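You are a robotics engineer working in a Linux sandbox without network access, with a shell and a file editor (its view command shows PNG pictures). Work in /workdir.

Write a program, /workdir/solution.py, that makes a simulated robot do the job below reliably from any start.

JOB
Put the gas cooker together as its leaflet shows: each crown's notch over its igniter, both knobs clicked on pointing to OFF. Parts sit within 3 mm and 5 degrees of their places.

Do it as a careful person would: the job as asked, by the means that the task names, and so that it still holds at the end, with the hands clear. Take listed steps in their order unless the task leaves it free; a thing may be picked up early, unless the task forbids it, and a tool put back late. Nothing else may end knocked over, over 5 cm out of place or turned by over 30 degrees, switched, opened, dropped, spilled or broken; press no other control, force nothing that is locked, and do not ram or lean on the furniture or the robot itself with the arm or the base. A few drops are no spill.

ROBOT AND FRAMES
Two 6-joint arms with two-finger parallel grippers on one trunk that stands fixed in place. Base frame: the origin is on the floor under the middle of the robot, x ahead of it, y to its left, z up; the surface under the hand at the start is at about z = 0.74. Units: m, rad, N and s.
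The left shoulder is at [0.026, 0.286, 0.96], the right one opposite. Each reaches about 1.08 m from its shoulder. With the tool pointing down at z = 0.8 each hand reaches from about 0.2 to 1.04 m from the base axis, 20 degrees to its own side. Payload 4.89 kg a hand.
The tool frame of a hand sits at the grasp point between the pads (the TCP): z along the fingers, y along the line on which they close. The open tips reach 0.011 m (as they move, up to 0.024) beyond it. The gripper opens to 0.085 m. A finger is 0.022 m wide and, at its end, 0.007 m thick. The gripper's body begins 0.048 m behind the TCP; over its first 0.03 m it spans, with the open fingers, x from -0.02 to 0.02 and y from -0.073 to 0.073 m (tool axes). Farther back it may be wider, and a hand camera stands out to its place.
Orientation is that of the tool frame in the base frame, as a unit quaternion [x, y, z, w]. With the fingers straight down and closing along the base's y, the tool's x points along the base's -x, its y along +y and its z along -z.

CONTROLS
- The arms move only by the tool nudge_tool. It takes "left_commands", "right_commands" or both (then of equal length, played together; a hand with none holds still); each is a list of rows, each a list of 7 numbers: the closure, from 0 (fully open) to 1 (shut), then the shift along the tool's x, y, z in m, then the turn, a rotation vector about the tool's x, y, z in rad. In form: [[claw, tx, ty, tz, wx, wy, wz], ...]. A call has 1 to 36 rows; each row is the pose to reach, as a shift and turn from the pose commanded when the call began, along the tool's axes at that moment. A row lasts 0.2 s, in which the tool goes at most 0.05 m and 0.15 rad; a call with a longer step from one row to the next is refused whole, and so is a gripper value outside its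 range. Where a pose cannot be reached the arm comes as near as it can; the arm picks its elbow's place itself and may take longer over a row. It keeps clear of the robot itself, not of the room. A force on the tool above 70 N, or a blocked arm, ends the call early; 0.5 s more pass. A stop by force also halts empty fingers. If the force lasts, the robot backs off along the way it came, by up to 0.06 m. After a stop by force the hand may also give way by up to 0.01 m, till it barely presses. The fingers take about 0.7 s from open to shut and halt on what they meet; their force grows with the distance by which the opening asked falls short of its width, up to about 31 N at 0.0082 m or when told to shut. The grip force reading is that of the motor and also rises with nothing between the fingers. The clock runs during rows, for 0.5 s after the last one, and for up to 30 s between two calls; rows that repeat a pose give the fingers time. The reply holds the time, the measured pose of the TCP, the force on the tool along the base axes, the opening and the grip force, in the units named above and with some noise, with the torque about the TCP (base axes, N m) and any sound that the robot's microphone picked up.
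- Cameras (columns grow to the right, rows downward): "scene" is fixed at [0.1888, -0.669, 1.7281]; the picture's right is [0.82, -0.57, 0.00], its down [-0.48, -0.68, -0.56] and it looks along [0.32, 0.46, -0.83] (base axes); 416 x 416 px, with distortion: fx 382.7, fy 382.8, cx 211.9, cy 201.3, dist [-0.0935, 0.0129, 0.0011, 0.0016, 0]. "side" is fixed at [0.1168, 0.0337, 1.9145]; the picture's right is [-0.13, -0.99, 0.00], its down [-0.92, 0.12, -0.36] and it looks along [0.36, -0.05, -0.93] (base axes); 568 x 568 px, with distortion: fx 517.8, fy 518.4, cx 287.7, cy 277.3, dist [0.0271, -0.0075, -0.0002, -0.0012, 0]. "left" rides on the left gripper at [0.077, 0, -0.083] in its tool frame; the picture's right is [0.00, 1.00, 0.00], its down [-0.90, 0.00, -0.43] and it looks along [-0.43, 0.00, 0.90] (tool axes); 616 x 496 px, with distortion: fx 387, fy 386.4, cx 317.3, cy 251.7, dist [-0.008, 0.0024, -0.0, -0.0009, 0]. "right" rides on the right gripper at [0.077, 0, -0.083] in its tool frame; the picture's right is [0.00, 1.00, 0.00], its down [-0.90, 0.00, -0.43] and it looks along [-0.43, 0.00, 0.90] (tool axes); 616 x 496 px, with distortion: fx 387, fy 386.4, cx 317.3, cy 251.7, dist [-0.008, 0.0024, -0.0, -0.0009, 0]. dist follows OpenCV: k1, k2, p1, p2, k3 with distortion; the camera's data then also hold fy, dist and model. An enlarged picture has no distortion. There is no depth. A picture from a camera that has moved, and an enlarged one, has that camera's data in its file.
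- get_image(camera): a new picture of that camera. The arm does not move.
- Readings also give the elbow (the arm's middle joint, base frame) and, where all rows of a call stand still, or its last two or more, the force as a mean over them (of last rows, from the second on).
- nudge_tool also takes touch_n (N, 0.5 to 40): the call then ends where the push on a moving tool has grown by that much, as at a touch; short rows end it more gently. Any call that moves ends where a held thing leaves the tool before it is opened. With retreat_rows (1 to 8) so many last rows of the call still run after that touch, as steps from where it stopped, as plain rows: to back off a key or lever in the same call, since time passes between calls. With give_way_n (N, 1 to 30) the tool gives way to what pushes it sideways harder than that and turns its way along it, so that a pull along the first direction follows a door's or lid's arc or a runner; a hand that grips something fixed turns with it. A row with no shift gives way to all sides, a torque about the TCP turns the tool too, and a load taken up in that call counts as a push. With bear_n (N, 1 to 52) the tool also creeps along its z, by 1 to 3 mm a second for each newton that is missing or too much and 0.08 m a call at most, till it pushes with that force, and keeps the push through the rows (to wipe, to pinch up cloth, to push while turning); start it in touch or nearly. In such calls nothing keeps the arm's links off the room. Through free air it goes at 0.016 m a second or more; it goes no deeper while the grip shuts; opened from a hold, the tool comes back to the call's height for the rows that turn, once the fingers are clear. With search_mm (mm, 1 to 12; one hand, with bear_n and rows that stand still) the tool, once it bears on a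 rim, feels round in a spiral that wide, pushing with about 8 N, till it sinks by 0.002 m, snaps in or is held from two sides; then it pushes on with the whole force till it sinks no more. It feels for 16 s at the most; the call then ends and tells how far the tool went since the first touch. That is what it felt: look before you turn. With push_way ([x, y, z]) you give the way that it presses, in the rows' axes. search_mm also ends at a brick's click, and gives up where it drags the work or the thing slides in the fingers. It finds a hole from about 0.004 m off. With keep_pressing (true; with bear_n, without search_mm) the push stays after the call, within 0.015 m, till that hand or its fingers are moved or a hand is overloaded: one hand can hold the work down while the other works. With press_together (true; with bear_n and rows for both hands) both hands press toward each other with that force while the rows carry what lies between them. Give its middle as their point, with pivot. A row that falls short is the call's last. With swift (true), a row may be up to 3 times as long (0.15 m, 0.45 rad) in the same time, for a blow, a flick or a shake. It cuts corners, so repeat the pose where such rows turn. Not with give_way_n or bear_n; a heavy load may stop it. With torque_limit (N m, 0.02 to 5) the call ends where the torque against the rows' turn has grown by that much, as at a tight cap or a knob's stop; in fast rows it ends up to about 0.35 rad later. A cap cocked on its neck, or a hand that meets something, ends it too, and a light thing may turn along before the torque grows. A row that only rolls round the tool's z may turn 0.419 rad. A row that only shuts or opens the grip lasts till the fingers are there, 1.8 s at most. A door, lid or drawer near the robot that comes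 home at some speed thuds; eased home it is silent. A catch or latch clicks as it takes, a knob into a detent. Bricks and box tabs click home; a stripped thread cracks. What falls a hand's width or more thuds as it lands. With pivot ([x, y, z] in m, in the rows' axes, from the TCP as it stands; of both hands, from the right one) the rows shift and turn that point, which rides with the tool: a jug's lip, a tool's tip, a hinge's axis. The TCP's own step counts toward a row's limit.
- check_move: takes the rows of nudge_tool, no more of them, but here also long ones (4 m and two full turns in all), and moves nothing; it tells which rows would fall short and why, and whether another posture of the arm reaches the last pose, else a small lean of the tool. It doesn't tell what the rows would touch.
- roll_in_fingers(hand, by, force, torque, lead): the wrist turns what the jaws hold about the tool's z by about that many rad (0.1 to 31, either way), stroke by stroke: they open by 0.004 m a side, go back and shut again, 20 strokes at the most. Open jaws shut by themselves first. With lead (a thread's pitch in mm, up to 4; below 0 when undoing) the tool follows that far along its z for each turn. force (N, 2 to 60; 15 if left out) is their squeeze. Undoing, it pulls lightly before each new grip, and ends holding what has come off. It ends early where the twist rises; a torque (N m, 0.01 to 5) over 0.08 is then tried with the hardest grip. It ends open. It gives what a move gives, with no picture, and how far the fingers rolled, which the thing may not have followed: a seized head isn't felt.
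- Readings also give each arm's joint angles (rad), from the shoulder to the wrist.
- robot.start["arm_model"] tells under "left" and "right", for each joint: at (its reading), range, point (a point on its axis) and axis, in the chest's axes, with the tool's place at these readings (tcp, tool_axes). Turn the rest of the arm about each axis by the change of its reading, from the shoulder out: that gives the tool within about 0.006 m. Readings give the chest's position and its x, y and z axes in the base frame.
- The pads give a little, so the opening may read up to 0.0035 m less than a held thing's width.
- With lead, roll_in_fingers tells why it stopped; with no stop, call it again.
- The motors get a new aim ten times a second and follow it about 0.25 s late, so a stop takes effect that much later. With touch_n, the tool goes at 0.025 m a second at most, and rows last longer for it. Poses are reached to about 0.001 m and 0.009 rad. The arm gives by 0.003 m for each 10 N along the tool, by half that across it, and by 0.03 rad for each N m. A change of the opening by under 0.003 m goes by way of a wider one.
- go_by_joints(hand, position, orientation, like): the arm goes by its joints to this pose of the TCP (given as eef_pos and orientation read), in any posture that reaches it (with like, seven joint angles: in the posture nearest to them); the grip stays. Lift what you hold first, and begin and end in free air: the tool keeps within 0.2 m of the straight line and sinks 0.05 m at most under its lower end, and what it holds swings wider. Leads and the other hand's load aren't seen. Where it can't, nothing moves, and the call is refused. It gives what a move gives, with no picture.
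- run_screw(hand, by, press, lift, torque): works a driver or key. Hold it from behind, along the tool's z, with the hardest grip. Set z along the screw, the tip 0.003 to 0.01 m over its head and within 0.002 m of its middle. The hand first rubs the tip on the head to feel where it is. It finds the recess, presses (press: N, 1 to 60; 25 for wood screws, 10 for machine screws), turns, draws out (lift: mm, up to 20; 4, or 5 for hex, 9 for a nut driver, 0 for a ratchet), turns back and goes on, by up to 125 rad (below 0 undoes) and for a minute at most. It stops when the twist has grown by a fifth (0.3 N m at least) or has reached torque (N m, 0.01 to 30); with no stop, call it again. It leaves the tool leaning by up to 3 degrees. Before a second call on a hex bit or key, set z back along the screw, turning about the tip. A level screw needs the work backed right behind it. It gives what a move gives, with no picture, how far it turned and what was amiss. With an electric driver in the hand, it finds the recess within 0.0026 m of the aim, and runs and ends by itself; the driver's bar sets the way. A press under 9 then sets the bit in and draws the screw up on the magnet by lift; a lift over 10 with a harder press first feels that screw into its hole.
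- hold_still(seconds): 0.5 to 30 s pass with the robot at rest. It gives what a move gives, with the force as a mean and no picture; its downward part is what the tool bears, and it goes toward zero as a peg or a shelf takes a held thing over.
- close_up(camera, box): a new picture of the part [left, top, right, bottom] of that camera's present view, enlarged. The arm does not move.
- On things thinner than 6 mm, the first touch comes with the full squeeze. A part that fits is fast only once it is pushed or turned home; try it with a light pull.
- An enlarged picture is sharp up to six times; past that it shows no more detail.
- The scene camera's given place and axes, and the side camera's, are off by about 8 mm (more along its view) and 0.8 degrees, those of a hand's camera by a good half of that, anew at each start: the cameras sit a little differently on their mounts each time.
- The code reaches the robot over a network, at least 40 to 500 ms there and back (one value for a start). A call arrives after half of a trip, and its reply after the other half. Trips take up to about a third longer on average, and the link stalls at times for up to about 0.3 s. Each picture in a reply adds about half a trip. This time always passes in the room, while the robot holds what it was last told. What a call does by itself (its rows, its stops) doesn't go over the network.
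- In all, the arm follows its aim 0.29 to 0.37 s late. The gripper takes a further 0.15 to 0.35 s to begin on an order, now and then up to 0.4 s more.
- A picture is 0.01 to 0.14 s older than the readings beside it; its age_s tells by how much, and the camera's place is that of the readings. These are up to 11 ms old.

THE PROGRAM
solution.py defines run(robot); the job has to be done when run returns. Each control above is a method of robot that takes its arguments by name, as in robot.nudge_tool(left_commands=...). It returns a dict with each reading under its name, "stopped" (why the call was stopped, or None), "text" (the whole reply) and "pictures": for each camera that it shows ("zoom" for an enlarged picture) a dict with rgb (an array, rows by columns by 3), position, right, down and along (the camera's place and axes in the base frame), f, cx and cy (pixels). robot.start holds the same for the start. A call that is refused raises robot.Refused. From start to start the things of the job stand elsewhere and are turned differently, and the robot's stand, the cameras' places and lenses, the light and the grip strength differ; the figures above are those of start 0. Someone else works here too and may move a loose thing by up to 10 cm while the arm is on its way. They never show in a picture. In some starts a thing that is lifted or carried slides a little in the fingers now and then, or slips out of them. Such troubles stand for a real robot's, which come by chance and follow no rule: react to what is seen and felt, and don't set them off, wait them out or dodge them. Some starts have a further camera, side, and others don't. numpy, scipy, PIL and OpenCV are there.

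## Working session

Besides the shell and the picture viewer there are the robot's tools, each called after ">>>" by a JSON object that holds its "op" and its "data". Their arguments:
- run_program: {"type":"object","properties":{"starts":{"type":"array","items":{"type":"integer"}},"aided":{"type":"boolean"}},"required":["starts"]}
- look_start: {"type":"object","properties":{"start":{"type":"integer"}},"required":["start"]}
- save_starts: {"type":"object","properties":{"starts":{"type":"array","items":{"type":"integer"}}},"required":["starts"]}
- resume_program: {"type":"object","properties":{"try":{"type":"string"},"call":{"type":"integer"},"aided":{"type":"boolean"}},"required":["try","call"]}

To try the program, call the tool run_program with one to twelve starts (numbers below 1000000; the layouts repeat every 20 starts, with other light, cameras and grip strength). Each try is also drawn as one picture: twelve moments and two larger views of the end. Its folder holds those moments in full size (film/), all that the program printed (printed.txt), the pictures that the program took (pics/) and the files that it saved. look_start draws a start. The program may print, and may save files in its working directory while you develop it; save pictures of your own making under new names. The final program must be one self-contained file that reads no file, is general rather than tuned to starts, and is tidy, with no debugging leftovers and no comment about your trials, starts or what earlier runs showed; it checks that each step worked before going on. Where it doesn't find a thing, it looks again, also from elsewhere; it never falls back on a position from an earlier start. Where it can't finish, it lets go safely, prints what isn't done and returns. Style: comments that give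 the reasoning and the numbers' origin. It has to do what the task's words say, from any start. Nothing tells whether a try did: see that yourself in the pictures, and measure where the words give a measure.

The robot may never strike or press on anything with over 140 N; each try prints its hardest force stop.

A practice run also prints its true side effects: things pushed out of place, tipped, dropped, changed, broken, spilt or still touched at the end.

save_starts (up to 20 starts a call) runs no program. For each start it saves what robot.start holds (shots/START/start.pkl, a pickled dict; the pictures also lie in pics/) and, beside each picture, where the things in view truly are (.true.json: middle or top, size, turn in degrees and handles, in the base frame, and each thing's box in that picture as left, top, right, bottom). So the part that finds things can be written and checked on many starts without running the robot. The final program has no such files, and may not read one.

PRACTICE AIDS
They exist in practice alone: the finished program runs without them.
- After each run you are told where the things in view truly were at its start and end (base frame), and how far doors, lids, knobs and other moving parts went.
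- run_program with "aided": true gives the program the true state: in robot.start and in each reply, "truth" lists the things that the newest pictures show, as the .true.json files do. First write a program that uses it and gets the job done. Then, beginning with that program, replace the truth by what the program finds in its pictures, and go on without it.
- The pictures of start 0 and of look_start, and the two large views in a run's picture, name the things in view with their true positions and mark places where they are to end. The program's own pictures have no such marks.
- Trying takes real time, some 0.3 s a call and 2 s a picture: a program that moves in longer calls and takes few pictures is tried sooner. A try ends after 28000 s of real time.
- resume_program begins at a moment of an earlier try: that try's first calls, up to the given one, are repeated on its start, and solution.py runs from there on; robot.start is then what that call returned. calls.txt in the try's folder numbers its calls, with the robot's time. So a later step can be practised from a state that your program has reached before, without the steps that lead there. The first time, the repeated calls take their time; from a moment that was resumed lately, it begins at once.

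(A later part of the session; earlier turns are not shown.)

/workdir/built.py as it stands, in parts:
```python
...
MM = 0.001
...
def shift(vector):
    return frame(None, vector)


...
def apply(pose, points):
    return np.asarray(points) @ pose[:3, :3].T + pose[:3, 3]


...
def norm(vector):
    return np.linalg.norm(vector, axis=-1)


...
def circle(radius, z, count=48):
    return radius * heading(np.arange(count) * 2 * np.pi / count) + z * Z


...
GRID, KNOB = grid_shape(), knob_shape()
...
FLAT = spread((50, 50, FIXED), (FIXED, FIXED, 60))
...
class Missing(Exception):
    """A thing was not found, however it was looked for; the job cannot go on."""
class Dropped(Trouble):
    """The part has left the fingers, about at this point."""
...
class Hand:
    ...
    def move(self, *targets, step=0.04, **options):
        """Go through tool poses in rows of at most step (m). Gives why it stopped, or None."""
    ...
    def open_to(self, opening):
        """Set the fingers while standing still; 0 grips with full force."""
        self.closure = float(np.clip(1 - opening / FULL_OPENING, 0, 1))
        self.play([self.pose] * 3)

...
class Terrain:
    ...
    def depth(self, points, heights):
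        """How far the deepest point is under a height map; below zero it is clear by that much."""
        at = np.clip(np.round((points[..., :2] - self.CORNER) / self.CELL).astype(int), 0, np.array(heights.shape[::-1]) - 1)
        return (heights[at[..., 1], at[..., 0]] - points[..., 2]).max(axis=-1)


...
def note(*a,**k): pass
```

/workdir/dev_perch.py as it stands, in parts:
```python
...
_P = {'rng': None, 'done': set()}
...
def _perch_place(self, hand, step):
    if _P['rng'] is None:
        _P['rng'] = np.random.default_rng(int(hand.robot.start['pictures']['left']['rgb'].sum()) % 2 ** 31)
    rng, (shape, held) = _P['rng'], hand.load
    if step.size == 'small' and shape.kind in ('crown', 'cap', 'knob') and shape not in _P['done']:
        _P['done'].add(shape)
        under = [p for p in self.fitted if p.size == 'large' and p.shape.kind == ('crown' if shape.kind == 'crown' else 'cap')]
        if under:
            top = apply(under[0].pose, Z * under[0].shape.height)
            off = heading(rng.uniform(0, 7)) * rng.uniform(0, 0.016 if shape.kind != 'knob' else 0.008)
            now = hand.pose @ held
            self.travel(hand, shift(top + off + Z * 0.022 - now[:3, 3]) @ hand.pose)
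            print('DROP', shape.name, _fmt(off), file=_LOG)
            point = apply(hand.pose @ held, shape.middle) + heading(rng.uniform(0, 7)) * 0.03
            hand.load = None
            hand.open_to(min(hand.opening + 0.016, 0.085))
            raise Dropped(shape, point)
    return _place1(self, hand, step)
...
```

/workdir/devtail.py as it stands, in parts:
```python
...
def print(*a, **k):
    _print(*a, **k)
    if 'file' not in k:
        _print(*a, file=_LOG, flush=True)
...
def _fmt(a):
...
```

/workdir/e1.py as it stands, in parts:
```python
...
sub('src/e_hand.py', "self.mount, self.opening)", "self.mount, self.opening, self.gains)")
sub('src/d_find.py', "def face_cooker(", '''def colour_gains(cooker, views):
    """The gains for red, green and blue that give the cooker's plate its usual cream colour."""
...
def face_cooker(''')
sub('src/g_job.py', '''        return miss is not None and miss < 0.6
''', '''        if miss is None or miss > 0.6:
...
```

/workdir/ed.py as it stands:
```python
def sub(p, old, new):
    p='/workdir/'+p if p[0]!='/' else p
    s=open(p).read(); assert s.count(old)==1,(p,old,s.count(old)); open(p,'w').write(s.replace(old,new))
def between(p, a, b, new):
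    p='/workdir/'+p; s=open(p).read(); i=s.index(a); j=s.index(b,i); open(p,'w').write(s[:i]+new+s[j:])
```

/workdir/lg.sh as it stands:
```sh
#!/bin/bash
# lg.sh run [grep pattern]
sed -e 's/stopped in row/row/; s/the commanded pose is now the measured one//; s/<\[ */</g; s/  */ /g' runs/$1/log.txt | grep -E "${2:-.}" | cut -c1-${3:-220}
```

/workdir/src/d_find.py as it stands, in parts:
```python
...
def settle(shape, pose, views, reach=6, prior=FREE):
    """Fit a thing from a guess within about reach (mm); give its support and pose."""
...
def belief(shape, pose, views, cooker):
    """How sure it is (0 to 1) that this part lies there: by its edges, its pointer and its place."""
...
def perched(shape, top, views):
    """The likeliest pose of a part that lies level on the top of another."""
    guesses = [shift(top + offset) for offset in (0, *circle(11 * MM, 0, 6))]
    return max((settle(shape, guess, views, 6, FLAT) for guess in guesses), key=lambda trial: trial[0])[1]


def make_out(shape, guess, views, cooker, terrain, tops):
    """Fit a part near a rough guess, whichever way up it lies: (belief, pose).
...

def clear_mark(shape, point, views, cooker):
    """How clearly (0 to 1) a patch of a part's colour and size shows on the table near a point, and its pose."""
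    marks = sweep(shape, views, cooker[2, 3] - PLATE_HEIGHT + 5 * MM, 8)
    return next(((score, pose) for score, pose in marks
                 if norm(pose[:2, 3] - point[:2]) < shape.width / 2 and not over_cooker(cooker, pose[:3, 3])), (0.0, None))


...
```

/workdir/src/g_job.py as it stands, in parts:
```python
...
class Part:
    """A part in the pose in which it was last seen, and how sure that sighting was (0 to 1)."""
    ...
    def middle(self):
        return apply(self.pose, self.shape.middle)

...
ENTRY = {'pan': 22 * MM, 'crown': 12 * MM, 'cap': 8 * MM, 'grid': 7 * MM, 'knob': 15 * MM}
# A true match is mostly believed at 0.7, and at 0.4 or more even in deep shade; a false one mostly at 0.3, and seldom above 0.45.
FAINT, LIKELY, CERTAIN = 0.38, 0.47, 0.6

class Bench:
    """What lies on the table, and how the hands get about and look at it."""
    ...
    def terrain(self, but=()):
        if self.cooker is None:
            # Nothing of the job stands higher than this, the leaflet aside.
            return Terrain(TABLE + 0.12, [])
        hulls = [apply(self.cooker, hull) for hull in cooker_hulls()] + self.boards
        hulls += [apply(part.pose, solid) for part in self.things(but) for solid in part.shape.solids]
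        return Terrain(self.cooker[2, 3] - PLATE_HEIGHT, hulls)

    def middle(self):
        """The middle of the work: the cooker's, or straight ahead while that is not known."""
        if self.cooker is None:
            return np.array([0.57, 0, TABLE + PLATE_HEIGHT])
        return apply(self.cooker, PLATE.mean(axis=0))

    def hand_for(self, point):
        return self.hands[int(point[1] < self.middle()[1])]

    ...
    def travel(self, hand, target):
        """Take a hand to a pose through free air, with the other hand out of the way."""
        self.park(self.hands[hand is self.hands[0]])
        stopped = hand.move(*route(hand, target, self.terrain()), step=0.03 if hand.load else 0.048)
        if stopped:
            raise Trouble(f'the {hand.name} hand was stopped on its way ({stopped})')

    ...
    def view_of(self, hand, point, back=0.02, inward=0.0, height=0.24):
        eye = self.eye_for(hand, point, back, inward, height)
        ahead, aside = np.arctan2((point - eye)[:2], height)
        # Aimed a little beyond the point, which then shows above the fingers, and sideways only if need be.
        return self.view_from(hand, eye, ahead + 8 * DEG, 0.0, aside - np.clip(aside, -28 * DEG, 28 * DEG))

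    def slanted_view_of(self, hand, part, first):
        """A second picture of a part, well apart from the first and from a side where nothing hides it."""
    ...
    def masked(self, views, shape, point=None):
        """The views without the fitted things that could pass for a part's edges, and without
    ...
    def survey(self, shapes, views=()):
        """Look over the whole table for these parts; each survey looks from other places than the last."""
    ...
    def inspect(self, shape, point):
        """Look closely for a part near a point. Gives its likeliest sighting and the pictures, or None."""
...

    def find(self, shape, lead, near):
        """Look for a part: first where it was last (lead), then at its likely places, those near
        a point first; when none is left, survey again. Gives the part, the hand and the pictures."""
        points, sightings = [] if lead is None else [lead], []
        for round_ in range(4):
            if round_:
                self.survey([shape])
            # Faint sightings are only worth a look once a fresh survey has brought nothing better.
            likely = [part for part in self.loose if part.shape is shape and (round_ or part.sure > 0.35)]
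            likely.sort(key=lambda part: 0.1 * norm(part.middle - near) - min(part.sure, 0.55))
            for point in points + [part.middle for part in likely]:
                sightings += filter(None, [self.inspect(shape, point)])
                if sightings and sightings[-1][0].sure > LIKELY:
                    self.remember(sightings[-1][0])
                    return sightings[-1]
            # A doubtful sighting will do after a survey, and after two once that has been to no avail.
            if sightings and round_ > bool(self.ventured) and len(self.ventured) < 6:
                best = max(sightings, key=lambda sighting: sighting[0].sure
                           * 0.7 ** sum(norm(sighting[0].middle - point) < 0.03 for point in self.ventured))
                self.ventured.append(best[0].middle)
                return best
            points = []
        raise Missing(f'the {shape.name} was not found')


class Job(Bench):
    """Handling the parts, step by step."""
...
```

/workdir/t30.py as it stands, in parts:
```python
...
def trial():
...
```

```bash
cd /workdir; cp src_v4/d_find.py src_v4/g_job.py src/; python3 - <<'EOF'
from ed import *
sub('src/d_find.py', '''def clear_mark(''', '''def perched(shape, top, views, cooker):
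    """Fit a part that lies level on the top of another, or with its spigot sunk into it: (belief, pose)."""
    offsets = [0, *circle(11 * MM, 0, 6)] + ([-Z * shape.spigot[1] * MM] if shape.spigot else [])
    pose = max((settle(shape, shift(top + offset), views, 6, FLAT) for offset in offsets), key=lambda trial: trial[0])[1]
    return belief(shape, pose, views, cooker), pose


def clear_mark(''')
sub('src/g_job.py', '''    def find(self, shape, lead, near):
''', '''    def inspect_top(self, shape, under):
        """Look for a part on a fitted one of its own colour, which the ordinary search leaves out."""
        hand = self.hand_for(under.middle)
        views = [self.view_of(hand, under.middle)]
        views.append(self.slanted_view_of(hand, under, views[0]))
        top = apply(hand.cooker @ under.place, Z * under.shape.height)
        # It shows by the marks within its outline, or else by the bit of that which stands out.
        accounts = [perched(shape, top, each, hand.cooker) for each in (views, self.masked(views, shape))]
        accounts.append(make_out(shape, shift(top), views, hand.cooker, self.terrain()))
        for sure, pose in accounts:
            note('on top', shape.name, sure, pose, view=views[1], pose=pose, shape=shape)
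        sure, pose = max(accounts, key=lambda account: account[0])
        return (Part(shape, pose, sure), hand, views) if sure > FAINT else None

    def find(self, shape, lead, near):
''')
sub('src/g_job.py', '''            for point in points + [part.middle for part in likely]:
                sightings += filter(None, [self.inspect(shape, point)])
''', '''            looks = [(self.inspect, point) for point in points + [part.middle for part in likely]]
            if lead is not None and shape is not GRID:
                looks[len(points):len(points)] = [(self.inspect_top, under) for under in self.fitted if under.shape.cue == shape.cue
                                                  and under.shape not in (GRID, KNOB) and norm((under.middle - lead)[:2]) < 0.15]
            for look, place in looks:
                sightings += filter(None, [look(shape, place)])
''')
EOF
python3 - <<'EOF'
import re
s=open('/workdir/dev_perch.py').read()
s=s.replace("shape.kind in ('crown', 'cap', 'knob')","shape.kind in ('pan', 'crown', 'cap', 'knob')")
s=s.replace("('crown' if shape.kind == 'crown' else 'cap')","(shape.kind if shape.kind != 'knob' else 'cap')")
s=s.replace("0.016 if shape.kind != 'knob' else 0.008","0.022 if shape.kind != 'knob' else 0.008").replace("Z * 0.022","Z * (0.045 if shape.kind == 'pan' else 0.022)")
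s+='''
_adv1 = Job.advance
def _perch_adv(self, step):
    if step.size == 'small' and step.shape is not GRID and ('neg', step.shape) not in _P['done']:
        _P['done'].add(('neg', step.shape))
        for under in self.fitted:
            if under.size == 'large' and under.shape.kind == (step.shape.kind if step.shape is not KNOB else 'cap'):
                print('NEGATIVE', file=_LOG)
                self.inspect_top(step.shape, under)
    return _adv1(self, step)
Job.advance = _perch_adv
'''
open('/workdir/dev_perch.py','w').write(s)
EOF
./mk.sh dev_perch.py
```

```text
2124 solution.py
```

>>> {"op": "run_program", "data": {"starts": [340,341,342,347], "aided": true}}

```text
start 340: the program ran to its end; ended at 2062 s after 765 calls; force stops 0; side effects: none; picture: runs/029_start340/film.png
truly, at the start (base frame, m): cooker body middle [0.504, -0.07, 0.788], turned -90.0 degrees; large drip pan middle [0.413, -0.48, 0.756], turned -57.0 degrees; large burner crown middle [0.501, -0.349, 0.76], turned 137.0 degrees; large cooker ring cap middle [0.595, -0.349, 0.756], turned -21.0 degrees; square cooker grid middle [0.645, -0.504, 0.772], turned 78.0 degrees; small drip pan middle [0.382, 0.323, 0.756], turned -170.0 degrees; small burner crown middle [0.519, 0.18, 0.76], turned -26.0 degrees; small cooker ring cap middle [0.691, 0.207, 0.756], turned 80.0 degrees; square cooker grid middle [0.643, 0.394, 0.772], turned 156.0 degrees; gas knob middle [0.677, 0.039, 0.754], turned -94.0 degrees; gas knob middle [0.392, 0.201, 0.762], turned -20.0 degrees; parts board middle [0.503, -0.421, 0.744], turned -93.0 degrees; parts board middle [0.528, 0.276, 0.744], turned -88.0 degrees; gas cooker leaflet middle [0.833, -0.062, 0.873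], turned -87.0 degrees
truly, at the end (base frame, m): cooker body middle [0.504, -0.07, 0.788], turned -90.0 degrees; large drip pan middle [0.528, 0.021, 0.81], turned 4.0 degrees; large burner crown middle [0.528, 0.022, 0.826], turned -180.0 degrees; large cooker ring cap middle [0.528, 0.022, 0.839], turned 24.0 degrees; square cooker grid middle [0.529, -0.163, 0.83], turned 0.0 degrees; small drip pan middle [0.529, -0.162, 0.81], turned 155.0 degrees; small burner crown middle [0.529, -0.162, 0.826], turned 180.0 degrees; small cooker ring cap middle [0.529, -0.162, 0.839], turned 65.0 degrees; square cooker grid middle [0.587, 0.25, 0.776], turned 90.0 degrees; gas knob middle [0.453, 0.176, 0.762], turned -110.0 degrees; gas knob middle [0.405, 0.022, 0.818], turned -90.0 degrees; parts board middle [0.503, -0.421, 0.744], turned -93.0 degrees; parts board middle [0.528, 0.276, 0.744], turned -88.0 degrees
Trouble: the small drip pan slipped out of the fingers.
Trouble: the small crown slipped out of the fingers.
Trouble: the small cap slipped out of the fingers.
Trouble: the knob slipped out of the fingers.
Trouble: the fingers cannot get at the knob.
The grid is in the way.
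Stopped: too many surveys (development limit).
Not done: grid of the large burner, knob of the small burner.

start 341: the program ran to its end; ended at 1074 s after 476 calls; force stops 0; side effects: none; picture: runs/029_start341/film.png
truly, at the start (base frame, m): cooker body middle [0.554, 0.03, 0.788], turned -90.0 degrees; large drip pan middle [0.44, -0.425, 0.756], turned -70.0 degrees; large burner crown middle [0.448, -0.238, 0.76], turned -146.0 degrees; large cooker ring cap middle [0.564, -0.249, 0.756], turned -105.0 degrees; square cooker grid middle [0.611, -0.404, 0.772], turned 83.0 degrees; small drip pan middle [0.401, 0.503, 0.756], turned 90.0 degrees; small burner crown middle [0.533, 0.459, 0.76], turned 2.0 degrees; small cooker ring cap middle [0.393, 0.332, 0.756], turned 38.0 degrees; square cooker grid middle [0.679, 0.464, 0.772], turned -99.0 degrees; gas knob middle [0.731, -0.118, 0.754], turned 78.0 degrees; gas knob middle [0.653, 0.313, 0.762], turned -92.0 degrees; parts board middle [0.55, 0.399, 0.744], turned -88.0 degrees; parts board middle [0.556, -0.325, 0.744], turned -91.0 degrees; gas cooker leaflet middle [0.885, 0.014, 0.873], turned -91.0 degrees
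truly, at the end (base frame, m): cooker body middle [0.554, 0.03, 0.788], turned -90.0 degrees; large drip pan middle [0.579, 0.122, 0.81], turned -27.0 degrees; large burner crown middle [0.578, 0.122, 0.826], turned 180.0 degrees; large cooker ring cap middle [0.579, 0.123, 0.839], turned -75.0 degrees; square cooker grid middle [0.579, -0.062, 0.83], turned 0.0 degrees; small drip pan middle [0.578, -0.063, 0.81], turned 108.0 degrees; small burner crown middle [0.578, -0.063, 0.826], turned -179.0 degrees; small cooker ring cap middle [0.578, -0.063, 0.839], turned 21.0 degrees; square cooker grid middle [0.578, 0.121, 0.83], turned 0.0 degrees; gas knob middle [0.455, -0.062, 0.818], turned -89.0 degrees; gas knob middle [0.455, 0.122, 0.818], turned -90.0 degrees; parts board middle [0.55, 0.399, 0.744], turned -88.0 degrees; parts board middle [0.556, -0.325, 0.744], turned -91.0 degrees
Trouble: the small drip pan slipped out of the fingers.
Trouble: the small crown is no longer where it was seen.
Trouble: the small crown slipped out of the fingers.
Trouble: the small cap slipped out of the fingers.
Trouble: the knob slipped out of the fingers.
The cooker is put together.

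start 342: the program ran to its end; ended at 770 s after 368 calls; force stops 0; side effects: none; picture: runs/029_start342/film.png
truly, at the start (base frame, m): cooker body middle [0.653, -0.036, 0.788], turned 5.0 degrees; large drip pan middle [0.508, -0.463, 0.756], turned 150.0 degrees; large burner crown middle [0.743, -0.365, 0.76], turned -99.0 degrees; large cooker ring cap middle [0.639, -0.317, 0.756], turned -90.0 degrees; square cooker grid middle [0.768, -0.515, 0.772], turned 72.0 degrees; small drip pan middle [0.608, 0.399, 0.755], turned -74.0 degrees; small burner crown middle [0.519, 0.2, 0.76], turned -64.0 degrees; small cooker ring cap middle [0.603, 0.205, 0.756], turned -13.0 degrees; square cooker grid middle [0.819, 0.318, 0.772], turned 94.0 degrees; gas knob middle [0.596, -0.231, 0.754], turned 146.0 degrees; gas knob middle [0.697, 0.275, 0.762], turned -100.0 degrees; parts board middle [0.654, -0.402, 0.744], turned -90.0 degrees; parts board middle [0.654, 0.262, 0.744], turned -90.0 degrees
truly, at the end (base frame, m): cooker body middle [0.653, -0.036, 0.788], turned 5.0 degrees; large drip pan middle [0.56, -0.021, 0.81], turned -174.0 degrees; large burner crown middle [0.559, -0.02, 0.826], turned -85.0 degrees; large cooker ring cap middle [0.559, -0.02, 0.839], turned -70.0 degrees; square cooker grid middle [0.742, -0.004, 0.83], turned 95.0 degrees; small drip pan middle [0.743, -0.004, 0.81], turned -82.0 degrees; small burner crown middle [0.742, -0.004, 0.826], turned -85.0 degrees; small cooker ring cap middle [0.743, -0.004, 0.839], turned -26.0 degrees; square cooker grid middle [0.56, -0.021, 0.83], turned 95.0 degrees; gas knob middle [0.57, -0.143, 0.818], turned 5.0 degrees; gas knob middle [0.754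, -0.126, 0.818], turned 5.0 degrees; parts board middle [0.654, -0.402, 0.744], turned -90.0 degrees; parts board middle [0.654, 0.262, 0.744], turned -90.0 degrees
Trouble: the small drip pan slipped out of the fingers.
Trouble: the small crown slipped out of the fingers.
Trouble: the small cap slipped out of the fingers.
Trouble: the small cap slipped out of the fingers.
Trouble: the knob slipped out of the fingers.
The cooker is put together.

start 347: the program ran to its end; ended at 884 s after 436 calls; force stops 0; side effects: none; picture: runs/029_start347/film.png
truly, at the start (base frame, m): cooker body middle [0.508, 0.072, 0.788], turned -174.0 degrees; large drip pan middle [0.387, -0.393, 0.755], turned -77.0 degrees; large burner crown middle [0.36, -0.251, 0.76], turned 42.0 degrees; large cooker ring cap middle [0.536, -0.196, 0.756], turned 79.0 degrees; square cooker grid middle [0.573, -0.345, 0.772], turned 75.0 degrees; small drip pan middle [0.389, 0.521, 0.756], turned -104.0 degrees; small burner crown middle [0.455, 0.273, 0.752], turned -149.0 degrees; small cooker ring cap middle [0.533, 0.345, 0.756], turned -144.0 degrees; square cooker grid middle [0.548, 0.539, 0.772], turned 93.0 degrees; gas knob middle [0.645, -0.183, 0.762], turned -74.0 degrees; gas knob middle [0.673, 0.347, 0.762], turned -67.0 degrees; parts board middle [0.504, -0.252, 0.744], turned -90.0 degrees; parts board middle [0.521, 0.417, 0.744], turned -87.0 degrees; gas cooker leaflet middle [0.837, 0.099, 0.873], turned -91.0 degrees
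truly, at the end (base frame, m): cooker body middle [0.508, 0.072, 0.788], turned -174.0 degrees; large drip pan middle [0.602, 0.057, 0.81], turned -33.0 degrees; large burner crown middle [0.602, 0.058, 0.826], turned 97.0 degrees; large cooker ring cap middle [0.602, 0.058, 0.839], turned 85.0 degrees; square cooker grid middle [0.602, 0.058, 0.83], turned 6.0 degrees; small drip pan middle [0.418, 0.037, 0.81], turned -66.0 degrees; small burner crown middle [0.419, 0.037, 0.826], turned 96.0 degrees; small cooker ring cap middle [0.42, 0.038, 0.839], turned -43.0 degrees; square cooker grid middle [0.419, 0.038, 0.83], turned -174.0 degrees; gas knob middle [0.406, 0.16, 0.818], turned -174.0 degrees; gas knob middle [0.589, 0.18, 0.818], turned -174.0 degrees; parts board middle [0.504, -0.252, 0.744], turned -90.0 degrees; parts board middle [0.521, 0.417, 0.744], turned -87.0 degrees
Trouble: the small drip pan slipped out of the fingers.
Trouble: the large crown slipped out of the fingers.
Trouble: the small crown slipped out of the fingers.
Trouble: the left hand was stopped on its way (it fell short).
Trouble: the small cap slipped out of the fingers.
Trouble: the small cap slipped out of the fingers.
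Trouble: the knob slipped out of the fingers.
The cooker is put together.
```

```bash
cd /workdir; for r in 340 341 342 347; do echo == $r; ./lg.sh 029_start$r 'NEGATIVE|DROP|on top|fell short' 400 | sed 's/<.*> | vs//' | awk '/NEG/{printf "\nNEG"; next} /DROP/{printf "\n%s",$0; next} /on top/{sub(/.*on top [a-z ]*/,""); printf " | %s", substr($0,1,48); next} {printf "\n%s", substr($0,1,200)}' | cut -c1-330; echo; done
```

```text
== 340

NEG | 0.31  truth [ 139.7 -308.8 70.5] tilt 0.0/0 yaw  | 0.241  truth [ 148.7 -293.9 70.5] tilt 0.0/0 yaw | 0.39  truth [ 145.7 -302.1 65.9] tilt 0.0/0 yaw 
DROP small drip pan [-19.9 -5.8 0. ] | 0.273  truth [25.2 9.8 -3.5] tilt 0.0/9 yaw 0.0 | 0.228  truth [12.3 6. -3.5] tilt 0.0/9 yaw 0.0 | 0.483  truth [1. 0.5 0.9] tilt 3.7/9 yaw 0.0
NEG | 0.149  truth [ -0.5 -168. 90.5] tilt 0.0/0 yaw 2 | 0.145  truth [ 6.8 -161. 90.5] tilt 0.0/0 yaw -1 | 0.233  truth [ 6.3 -162.6 88.3] tilt 155.4/0 yaw
DROP small crown [17.8 -7.1 0. ]
NEG | 0.252  truth [-168.3 -187.3 99.5] tilt 0.0/0 yaw | 0.264  truth [-161.5 -188.8 99.5] tilt 0.0/0 yaw | 0.365  truth [-166.1 -193.5 95.3] tilt 43.2/0 ya
DROP small cap [-11.5 -7.2 0. ] | 0.217  truth [ 7.3 -0.9 0.5] tilt 0.0/0 yaw 0.0 | 0.583  truth [0.6 0. 0.5] tilt 0.0/0 yaw 0.0 | 0.372  truth [1.1 0.7 6.8] tilt 16.3/0 yaw 0.0
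NEG | 0.0962  truth [128.1 -7.5 43.2] tilt 0.0/0 yaw - | 0.112  truth [119.8 7.5 43.2] tilt 0.0/0 yaw -7. | 0.223  truth [102.5 -10.8 67.5] tilt 119.6/0 yaw
DROP knob [-0.5 3.1 0. ] | 0.337  truth [-0.3 0.1 0.2] tilt 0.0/0 yaw -1.2 | 0.44  truth [ 2.4 -0.7 0.2] tilt 0.0/0 yaw 0.8 | 0.377  truth [ 1.7 0.3 -1.4] tilt 5.5/0 yaw -0.9 | 0.357  truth [-0.5 0.1 0.2] tilt 0.0/0 yaw -2.4 | 0.444  truth [0.6 0.6 0.2] tilt 0.0/0 yaw -4.6 | 0.36  truth [-0.6 -0.2 0.8] tilt 0.0/0 yaw -1.7 | 0.11

== 341

NEG | 0.328  truth [ 167.3 -380.3 69.5] tilt 0.0/0 yaw | 0.228  truth [ 168.2 -380.6 69.5] tilt 0.0/0 yaw | 0.406  truth [ 176.5 -381.1 66.2] tilt 0.0/0 yaw
DROP small drip pan [ 1.3 -1.6 0. ] | 0.373  truth [-2.2 2.2 -7.5] tilt 0.0/18 yaw 0.0 | 0.341  truth [-3.1 -1.5 -7.5] tilt 0.0/18 yaw 0. | 0.673  truth [ 0.2 -0.2 -0.4] tilt 18.3/18 yaw 0
NEG | 0.258  truth [ 42.9 -340.9 79.5] tilt 0.0/0 yaw  | 0.158  truth [ 45.6 -337.7 89.5] tilt 0.0/0 yaw  | 0.22  truth [ 48.9 -335.9 71.6] tilt 13.2/0 yaw 
DROP small crown [13.4 -2.8 0. ]
NEG | 0.278  truth [ 182.3 -212.8 98.5] tilt 0.0/0 yaw | 0.283  truth [ 188.3 -213.3 98.5] tilt 0.0/0 yaw | 0.332  truth [ 179.6 -211.7 106.2] tilt 15.3/0 y
DROP small cap [-1.2 1.1 0. ] | 0.403  truth [ 0.6 0.6 -0.5] tilt 0.0/0 yaw 0.0 | 0.552  truth [ 0.8 0.7 -0.5] tilt 0.0/0 yaw 0.0 | 0.4  truth [-3.4 -2. 5.4] tilt 3.6/0 yaw 0.0
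NEG | 0.0948  truth [130.8 -2.9 42.2] tilt 0.0/0 yaw 2 | 0.103  truth [128.9 0.8 42.2] tilt 0.0/0 yaw -36 | 0.257  truth [116.6 0.4 45.3] tilt 130.8/0 yaw 4
DROP knob [-7. 0. 0.] | 0.286  truth [ 6.3 1.6 -5.8] tilt 0.0/18 yaw 3.8 | 0.103  truth [ 6. 9.3 -5.8] tilt 0.0/18 yaw -178 | 0.413  truth [-0.5 0.9 3.5] tilt 15.4/18 yaw -3. | 0.28  truth [ 6. 1.8 -5.8] tilt 0.0/18 yaw 4.3 | 0.148  truth [13.5 -0.1 -5.8] tilt 0.0/18 yaw 15 | 0.407  truth [-0.8 0.8 3.8] tilt 14.6/18 yaw -4.

== 342

NEG | 0.352  truth [ -59.3 -419.1 69.7] tilt 0.0/9 yaw | 0.252  truth [ -47.1 -410.7 69.7] tilt 0.0/9 yaw | 0.413  truth [ -51.5 -419.5 82.4] tilt 172.8/9 y
DROP small drip pan [14.2 11.7 0. ] | 0.343  truth [-13.9 -9.7 -11.3] tilt 0.0/13 yaw  | 0.222  truth [-15.9 -4.4 -11.3] tilt 0.0/13 yaw  | 0.691  truth [-0.2 0.2 -1.8] tilt 13.3/13 yaw 0.
NEG | 0.208  truth [ 41.1 -221.4 88.7] tilt 0.0/0 yaw  | 0.135  truth [ 39.9 -221.6 88.7] tilt 0.0/0 yaw  | 0.263  truth [ 36.7 -214.5 81.8] tilt 158.7/0 ya
DROP small crown [17.6 12.2 0. ]
NEG | 0.256  truth [ -41.8 -225.6 97.7] tilt 0.0/0 yaw | 0.297  truth [ -41.2 -226.5 97.7] tilt 0.0/0 yaw | 0.328  truth [ -51. -227.8 105.9] tilt 14.7/0 ya
DROP small cap [ 7.2 -16.9 0. ] | 0.605  truth [ 0.8 0.2 -1.3] tilt 0.0/0 yaw 0.0 | 0.644  truth [ 0.9 0.2 -1.3] tilt 0.0/0 yaw 0.0 | 0.629  truth [0.3 0.2 0. ] tilt 0.5/0 yaw 0.0
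NEG | 0.112  truth [ -3.2 122.4 41.4] tilt 0.0/0 yaw - | 0.144  truth [-12.6 133.6 41.4] tilt 0.0/0 yaw - | 0.187  truth [-13.2 113.3 41.1] tilt 146.4/0 yaw
DROP knob [1.8 1.1 0. ] | 0.472  truth [ 0. 0.5 -1.6] tilt 0.0/0 yaw -2.4 | 0.195  truth [-2.1 9.6 -1.6] tilt 0.0/0 yaw -13. | 0.464  truth [-0. 0.5 -1.4] tilt 0.0/0 yaw -2.5

== 347

NEG | 0.403  truth [ 211.7 -454.6 70.4] tilt 0.0/0 yaw | 0.247  truth [ 216.2 -455.8 70.4] tilt 0.0/0 yaw | 0.412  truth [ 213.2 -455.8 65.7] tilt 4.2/0 yaw
DROP small drip pan [ -2.6 -10. 0. ] | 0.449  truth [ 1.6 2.4 -6.6] tilt 0.0/18 yaw 0.0 | 0.37  truth [-0.7 4.7 -6.6] tilt 0.0/18 yaw 0.0 | 0.772  truth [ 0. -0. -0.] tilt 18.3/18 yaw 0.0
NEG | 0.204  truth [ 149.9 -213.7 88.4] tilt 0.0/0 yaw | 0.172  truth [ 146.5 -214. 98.4] tilt 0.0/0 yaw  | 0.267  truth [ 145. -218.2 82.7] tilt 19.9/0 yaw
Trouble: the left hand was stopped on its way (it fell short).
NEG | 0.284  truth [ 63.8 -286.6 99.4] tilt 0.0/0 yaw  | 0.347  truth [ 71.3 -285.9 99.4] tilt 0.0/0 yaw  | 0.366  truth [ 64.9 -279.7 97.8] tilt 42.3/0 yaw
NEG | 0.119  truth [ 17.5 -114.5 43.1] tilt 0.0/0 yaw  | 0.143  truth [ 18.6 -124.8 43.1] tilt 0.0/0 yaw  | 0.264  truth [ 10.5 -111.7 55. ] tilt 111.9/0 ya
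```

```bash
cd /workdir; ./lg.sh 029_start340 '' 175 | awk '/DROP knob/{f=1} f' | grep -v "mark \|sockets" | awk '/made out/{if ($6<0.4) next} 1' | head -40
```

```text
DROP knob [-0.5 3.1 0. ]
Trouble: the knob slipped out of the fingers.
 [348 p110] on top knob 0.337 <527.7 25.1 847.5] tilt 0.0 yaw -6.2> | vs truth [-0.3 0.1 0.2] tilt 0.0/0 yaw -1.2
 [348 p110] on top knob 0.44 <530.4 24.3 847.5] tilt 0.0 yaw -4.2> | vs truth [ 2.4 -0.7 0.2] tilt 0.0/0 yaw 0.8
 [348 p110] on top knob 0.377 <531. 25.3 845.9] tilt 5.5 yaw -5.9> | vs truth [ 1.7 0.3 -1.4] tilt 5.5/0 yaw -0.9
 [391 p130] survey knob 0.36@547,67 0.35@868,-80 0.34@518,65 0.34@492,-138 0.34@511,-202 
 [396 p132] on top knob 0.357 <527.5 25.1 847.5] tilt 0.0 yaw -7.4> | vs truth [-0.5 0.1 0.2] tilt 0.0/0 yaw -2.4
 [396 p132] on top knob 0.444 <528.6 25.6 847.5] tilt 0.0 yaw -9.6> | vs truth [0.6 0.6 0.2] tilt 0.0/0 yaw -4.6
 [396 p132] on top knob 0.36 <527.4 24.8 848. ] tilt 0.0 yaw -6.7> | vs truth [-0.6 -0.2 0.8] tilt 0.0/0 yaw -1.7
 [413 p140] made out knob 0.426 <496.7 -15.1 829. ] tilt 99.6 yaw -73.3> | vs truth [-22.3 -30. -34.3] tilt 99.6/0 yaw -68.3
 [423 p145] made out knob 0.446 <541.5 -148.1 845.5] tilt 132.2 yaw -51.1> | vs truth [ 6.6 -180.6 -24.8] tilt 132.2/0 yaw -46.1
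 [423 p145] made out knob 0.431 <535.4 -160.7 842.7] tilt 144.3 yaw 57.8> | vs truth [ 7.3 -177.7 -29.5] tilt 144.3/0 yaw 62.8
 [443 p154] grip knob right inf True <541.5 -148.1 845.5] tilt 132.2 yaw -51.1> None 
Trouble: the fingers cannot get at the knob.
 [451 p158] made out knob 0.426 <495.7 -13.3 829.7] tilt 101.2 yaw -62.7> | vs truth [-23. -28.6 -34. ] tilt 101.2/0 yaw -57.7
 [455 p160] on top knob 0.118 <531.2 -159.5 848. ] tilt 0.0 yaw -7.7> | vs truth [ 3.2 -184.5 0.7] tilt 0.0/0 yaw -2.7
 [455 p160] on top knob 0.134 <527.1 -162.8 848. ] tilt 0.0 yaw 24.9> | vs truth [ -0.9 -187.8 0.7] tilt 0.0/0 yaw 29.9
 [455 p160] on top knob 0.312 <523.2 -151.1 858.2] tilt 127.0 yaw -91.4> | vs truth [ -0.1 -186. -11.1] tilt 127.0/0 yaw -86.4
 [477 p170] survey knob 0.36@490,66 0.35@861,-39 0.35@544,56 0.35@518,-122 0.34@506,-198 
 [481 p172] on top knob 0.127 <521.3 -161.6 848. ] tilt 0.0 yaw -15.9> | vs truth [ -6.7 -186.6 0.7] tilt 0.0/0 yaw -10.9
 [481 p172] on top knob 0.104 <529.4 -160.8 848. ] tilt 0.0 yaw 15.5> | vs truth [ 1.4 -185.8 0.7] tilt 0.0/0 yaw 20.5
 [481 p172] on top knob 0.309 <528.3 -157.9 863.1] tilt 162.6 yaw 125.5> | vs truth [ -3.8 -183.7 -11. ] tilt 162.6/0 yaw 130.5
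 [489 p176] made out knob 0.427 <498.9 -15.8 830.6] tilt 102.3 yaw -94.3> | vs truth [-20.7 -30.3 -33.3] tilt 102.3/0 yaw -89.3
 [523 p191] survey knob 0.35@504,-21 0.35@550,65 0.35@557,-132 0.34@551,-22 0.34@566,47 
 [527 p193] on top knob 0.115 <531.3 -159.7 848. ] tilt 0.0 yaw -6.7> | vs truth [ 3.3 -184.7 0.7] tilt 0.0/0 yaw -1.7
 [527 p193] on top knob 0.14 <526.7 -164.3 848. ] tilt 0.0 yaw 26.4> | vs truth [ -1.3 -189.3 0.7] tilt 0.0/0 yaw 31.4
 [527 p193] on top knob 0.311 <523.9 -151. 856.9] tilt 128.6 yaw -75.0> | vs truth [ -0. -185.9 -12.7] tilt 128.6/0 yaw -70.0
 [578 p217] grip knob right inf True <498.9 -15.8 830.6] tilt 102.3 yaw -94.3> None 
The grid is in the way.
 [582 p219] made out grid 0.829 <528.4 21.8 802.1] tilt 0.0 yaw 0.2> | vs truth [ 0.4 -0.2 -0.6] tilt 0.0/0 yaw 0.2
 [582 p219] grip grid left 1.54 False <528.4 21.8 802.1] tilt 0.0 yaw 0.2> <582.1 22. 869.5] tilt 160.0 yaw -179.8> 
 [584 p220] closer grid 0.891 0.778 <528.3 21.9 802.5] tilt 0.1 yaw 0.2> 
 [586 p220] down [-0. -1. 0.3] 0.389 None [0.1, -0.8, 0.9] 
 [587 p220] gripped 0.0059 0.0055 [-0.1 -0.8 0.4] 
 [588 p220] lay down grid 0.934 <585.6 249.9 748.9] tilt 0.0 yaw 0.0> 
 [590 p220] set down grid <586.5 249.9 748.6] tilt 0.2 yaw 0.1> <640.2 249.8 815.5] tilt 159.8 yaw -179.9> TOUCH 
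 [608 p228] on top knob 0.37 <527.6 25.3 847.5] tilt 0.0 yaw -6.5> | vs truth [-0.4 0.3 0.2] tilt 0.0/0 yaw -1.5
 [608 p228] on top knob 0.444 <530.6 24.6 847.5] tilt 0.0 yaw -5.4> | vs truth [ 2.6 -0.4 0.2] tilt 0.0/0 yaw -0.4
 [608 p228] on top knob 0.376 <527.7 25.4 846.9] tilt 0.0 yaw -6.5> | vs truth [-0.3 0.4 -0.4] tilt 0.0/0 yaw -1.5
 [629 p238] survey knob 0.35@868,-80 0.34@540,-137 0.34@513,-204 0.34@517,65 0.34@490,-137 
```

```bash
cd /workdir; python3 - <<'EOF'
from ed import *
sub('src/g_job.py', '''        return (Part(shape, pose, sure), hand, views) if sure > FAINT else None
''', '''        # Its outline is weak here, which a stripe or notch makes up for: without one, the belief is halved.
        sure += 0.1 * bool(shape.pointer)
        return (Part(shape, pose, sure), hand, views) if sure > LIKELY else None
''')
between('src/g_job.py', "        points, sightings = [] if lead is None else [lead], []\n", "                if sightings and sightings[-1][0].sure > LIKELY:", '''        looks, sightings = [], []
        if lead is not None:
            looks = [(self.inspect, lead)] + [(self.inspect_top, under) for under in self.fitted if under.shape.cue == shape.cue
                                              and under.shape not in (GRID, KNOB) and shape is not GRID]
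        for round_ in range(4):
            if round_:
                self.survey([shape])
            # Faint sightings are only worth a look once a fresh survey has brought nothing better.
            likely = [part for part in self.loose if part.shape is shape and (round_ or part.sure > 0.35)]
            likely.sort(key=lambda part: 0.1 * norm(part.middle - near) - min(part.sure, 0.55))
            for look, place in looks + [(self.inspect, part.middle) for part in likely]:
                sightings += filter(None, [look(shape, place)])
''')
sub('src/g_job.py', "            points = []\n        raise Missing", "            looks = []\n        raise Missing")
sub('src/g_job.py', '''# A true match is mostly believed at 0.7, and at 0.4 or more even in deep shade; a false one mostly at 0.3, and seldom above 0.45.
''', '''# Marks on the scale of belief, which is about the share of a part's edges that the pictures bear out:
# most of them in good light, a scant half in deep shade, and about a third by chance among other edges.
''')
EOF
sed -n '/def inspect_top/,/^class Job/p' src/g_job.py
cat > dev_wall.py <<'EOF'


# ---- stress: let go of small parts just beside the cooker's walls ----
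_W = {'rng': None, 'done': set()}
_place1 = Job.place
def _wall_place(self, hand, step):
    if _W['rng'] is None:
        _W['rng'] = np.random.default_rng(int(hand.robot.start['pictures']['left']['rgb'].sum()) % 2 ** 31)
    rng, (shape, held) = _W['rng'], hand.load
    if shape.kind in ('crown', 'cap', 'knob') and step.name not in _W['done'] and (shape is KNOB or rng.random() < 0.5):
        _W['done'].add(step.name)
        terrain = self.terrain()
        for _ in range(200):
            r = shape.width / 2 + rng.uniform(0.002, 0.008)
            spot = [np.array([0.09 + r, rng.uniform(-0.18, 0.18), 0]), np.array([-0.16 - r, rng.uniform(-0.18, 0.18), 0]),
                    np.array([rng.uniform(-0.15, 0.08), 0.188 + r, 0]), np.array([rng.uniform(-0.15, 0.08), -0.188 - r, 0])][rng.integers(4)]
            spot = apply(hand.cooker, spot)
            d = spot - self.middle()
            if d[1] * hand.side > 0.1 and abs(d[0]) < 0.15 and terrain.depth((spot - Z * 0.05 + circle(shape.width / 2 - 0.003, 0, 8)), terrain.tight) < 0:
                break
        else:
            return _place1(self, hand, step)
        now = hand.pose @ held
        self.travel(hand, shift(spot + Z * 0.06 - now[:3, 3]) @ hand.pose)
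        hand.move(shift(-Z * 0.07) @ hand.pose, step=0.005, touch_n=4)
        print('DROP', shape.name, _fmt(spot), file=_LOG)
        point = apply(hand.pose @ held, shape.middle)
        hand.load = None
        hand.open_to(min(hand.opening + 0.008, 0.085))
        raise Dropped(shape, point)
    return _place1(self, hand, step)
Job.place = _wall_place
_find1 = Bench.find
def _wall_find(self, shape, lead, near):
    if self.surveys > 5:
        raise Missing('too many surveys (development limit)')
    return _find1(self, shape, lead, near)
Bench.find = _wall_find
EOF
./mk.sh dev_wall.py
```

```text
    def inspect_top(self, shape, under):
        """Look for a part on a fitted one of its own colour, which the ordinary search leaves out."""
        hand = self.hand_for(under.middle)
        views = [self.view_of(hand, under.middle)]
        views.append(self.slanted_view_of(hand, under, views[0]))
        top = apply(hand.cooker @ under.place, Z * under.shape.height)
        # It shows by the marks within its outline, or else by the bit of that which stands out.
        accounts = [perched(shape, top, each, hand.cooker) for each in (views, self.masked(views, shape))]
        accounts.append(make_out(shape, shift(top), views, hand.cooker, self.terrain()))
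        for sure, pose in accounts:
            note('on top', shape.name, sure, pose, view=views[1], pose=pose, shape=shape)
        sure, pose = max(accounts, key=lambda account: account[0])
        # Its outline is weak here, which a stripe or notch makes up for: without one, the belief is halved.
        sure += 0.1 * bool(shape.pointer)
        return (Part(shape, pose, sure), hand, views) if sure > LIKELY else None

    def find(self, shape, lead, near):
        """Look for a part: first where it was last (lead), then at its likely places, those near
        a point first; when none is left, survey again. Gives the part, the hand and the pictures."""
        looks, sightings = [], []
        if lead is not None:
            looks = [(self.inspect, lead)] + [(self.inspect_top, under) for under in self.fitted if under.shape.cue == shape.cue
                                              and under.shape not in (GRID, KNOB) and shape is not GRID]
        for round_ in range(4):
            if round_:
                self.survey([shape])
            # Faint sightings are only worth a look once a fresh survey has brought nothing better.
            likely = [part for part in self.loose if part.shape is shape and (round_ or part.sure > 0.35)]
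            likely.sort(key=lambda part: 0.1 * norm(part.middle - near) - min(part.sure, 0.55))
            for look, place in looks + [(self.inspect, part.middle) for part in likely]:
                sightings += filter(None, [look(shape, place)])
                if sightings and sightings[-1][0].sure > LIKELY:
                    self.remember(sightings[-1][0])
                    return sightings[-1]
            # A doubtful sighting will do after a survey, and after two once that has been to no avail.
            if sightings and round_ > bool(self.ventured) and len(self.ventured) < 6:
                best = max(sightings, key=lambda sighting: sighting[0].sure
                           * 0.7 ** sum(norm(sighting[0].middle - point) < 0.03 for point in self.ventured))
                self.ventured.append(best[0].middle)
                return best
            looks = []
        raise Missing(f'the {shape.name} was not found')


class Job(Bench):
2123 solution.py
```

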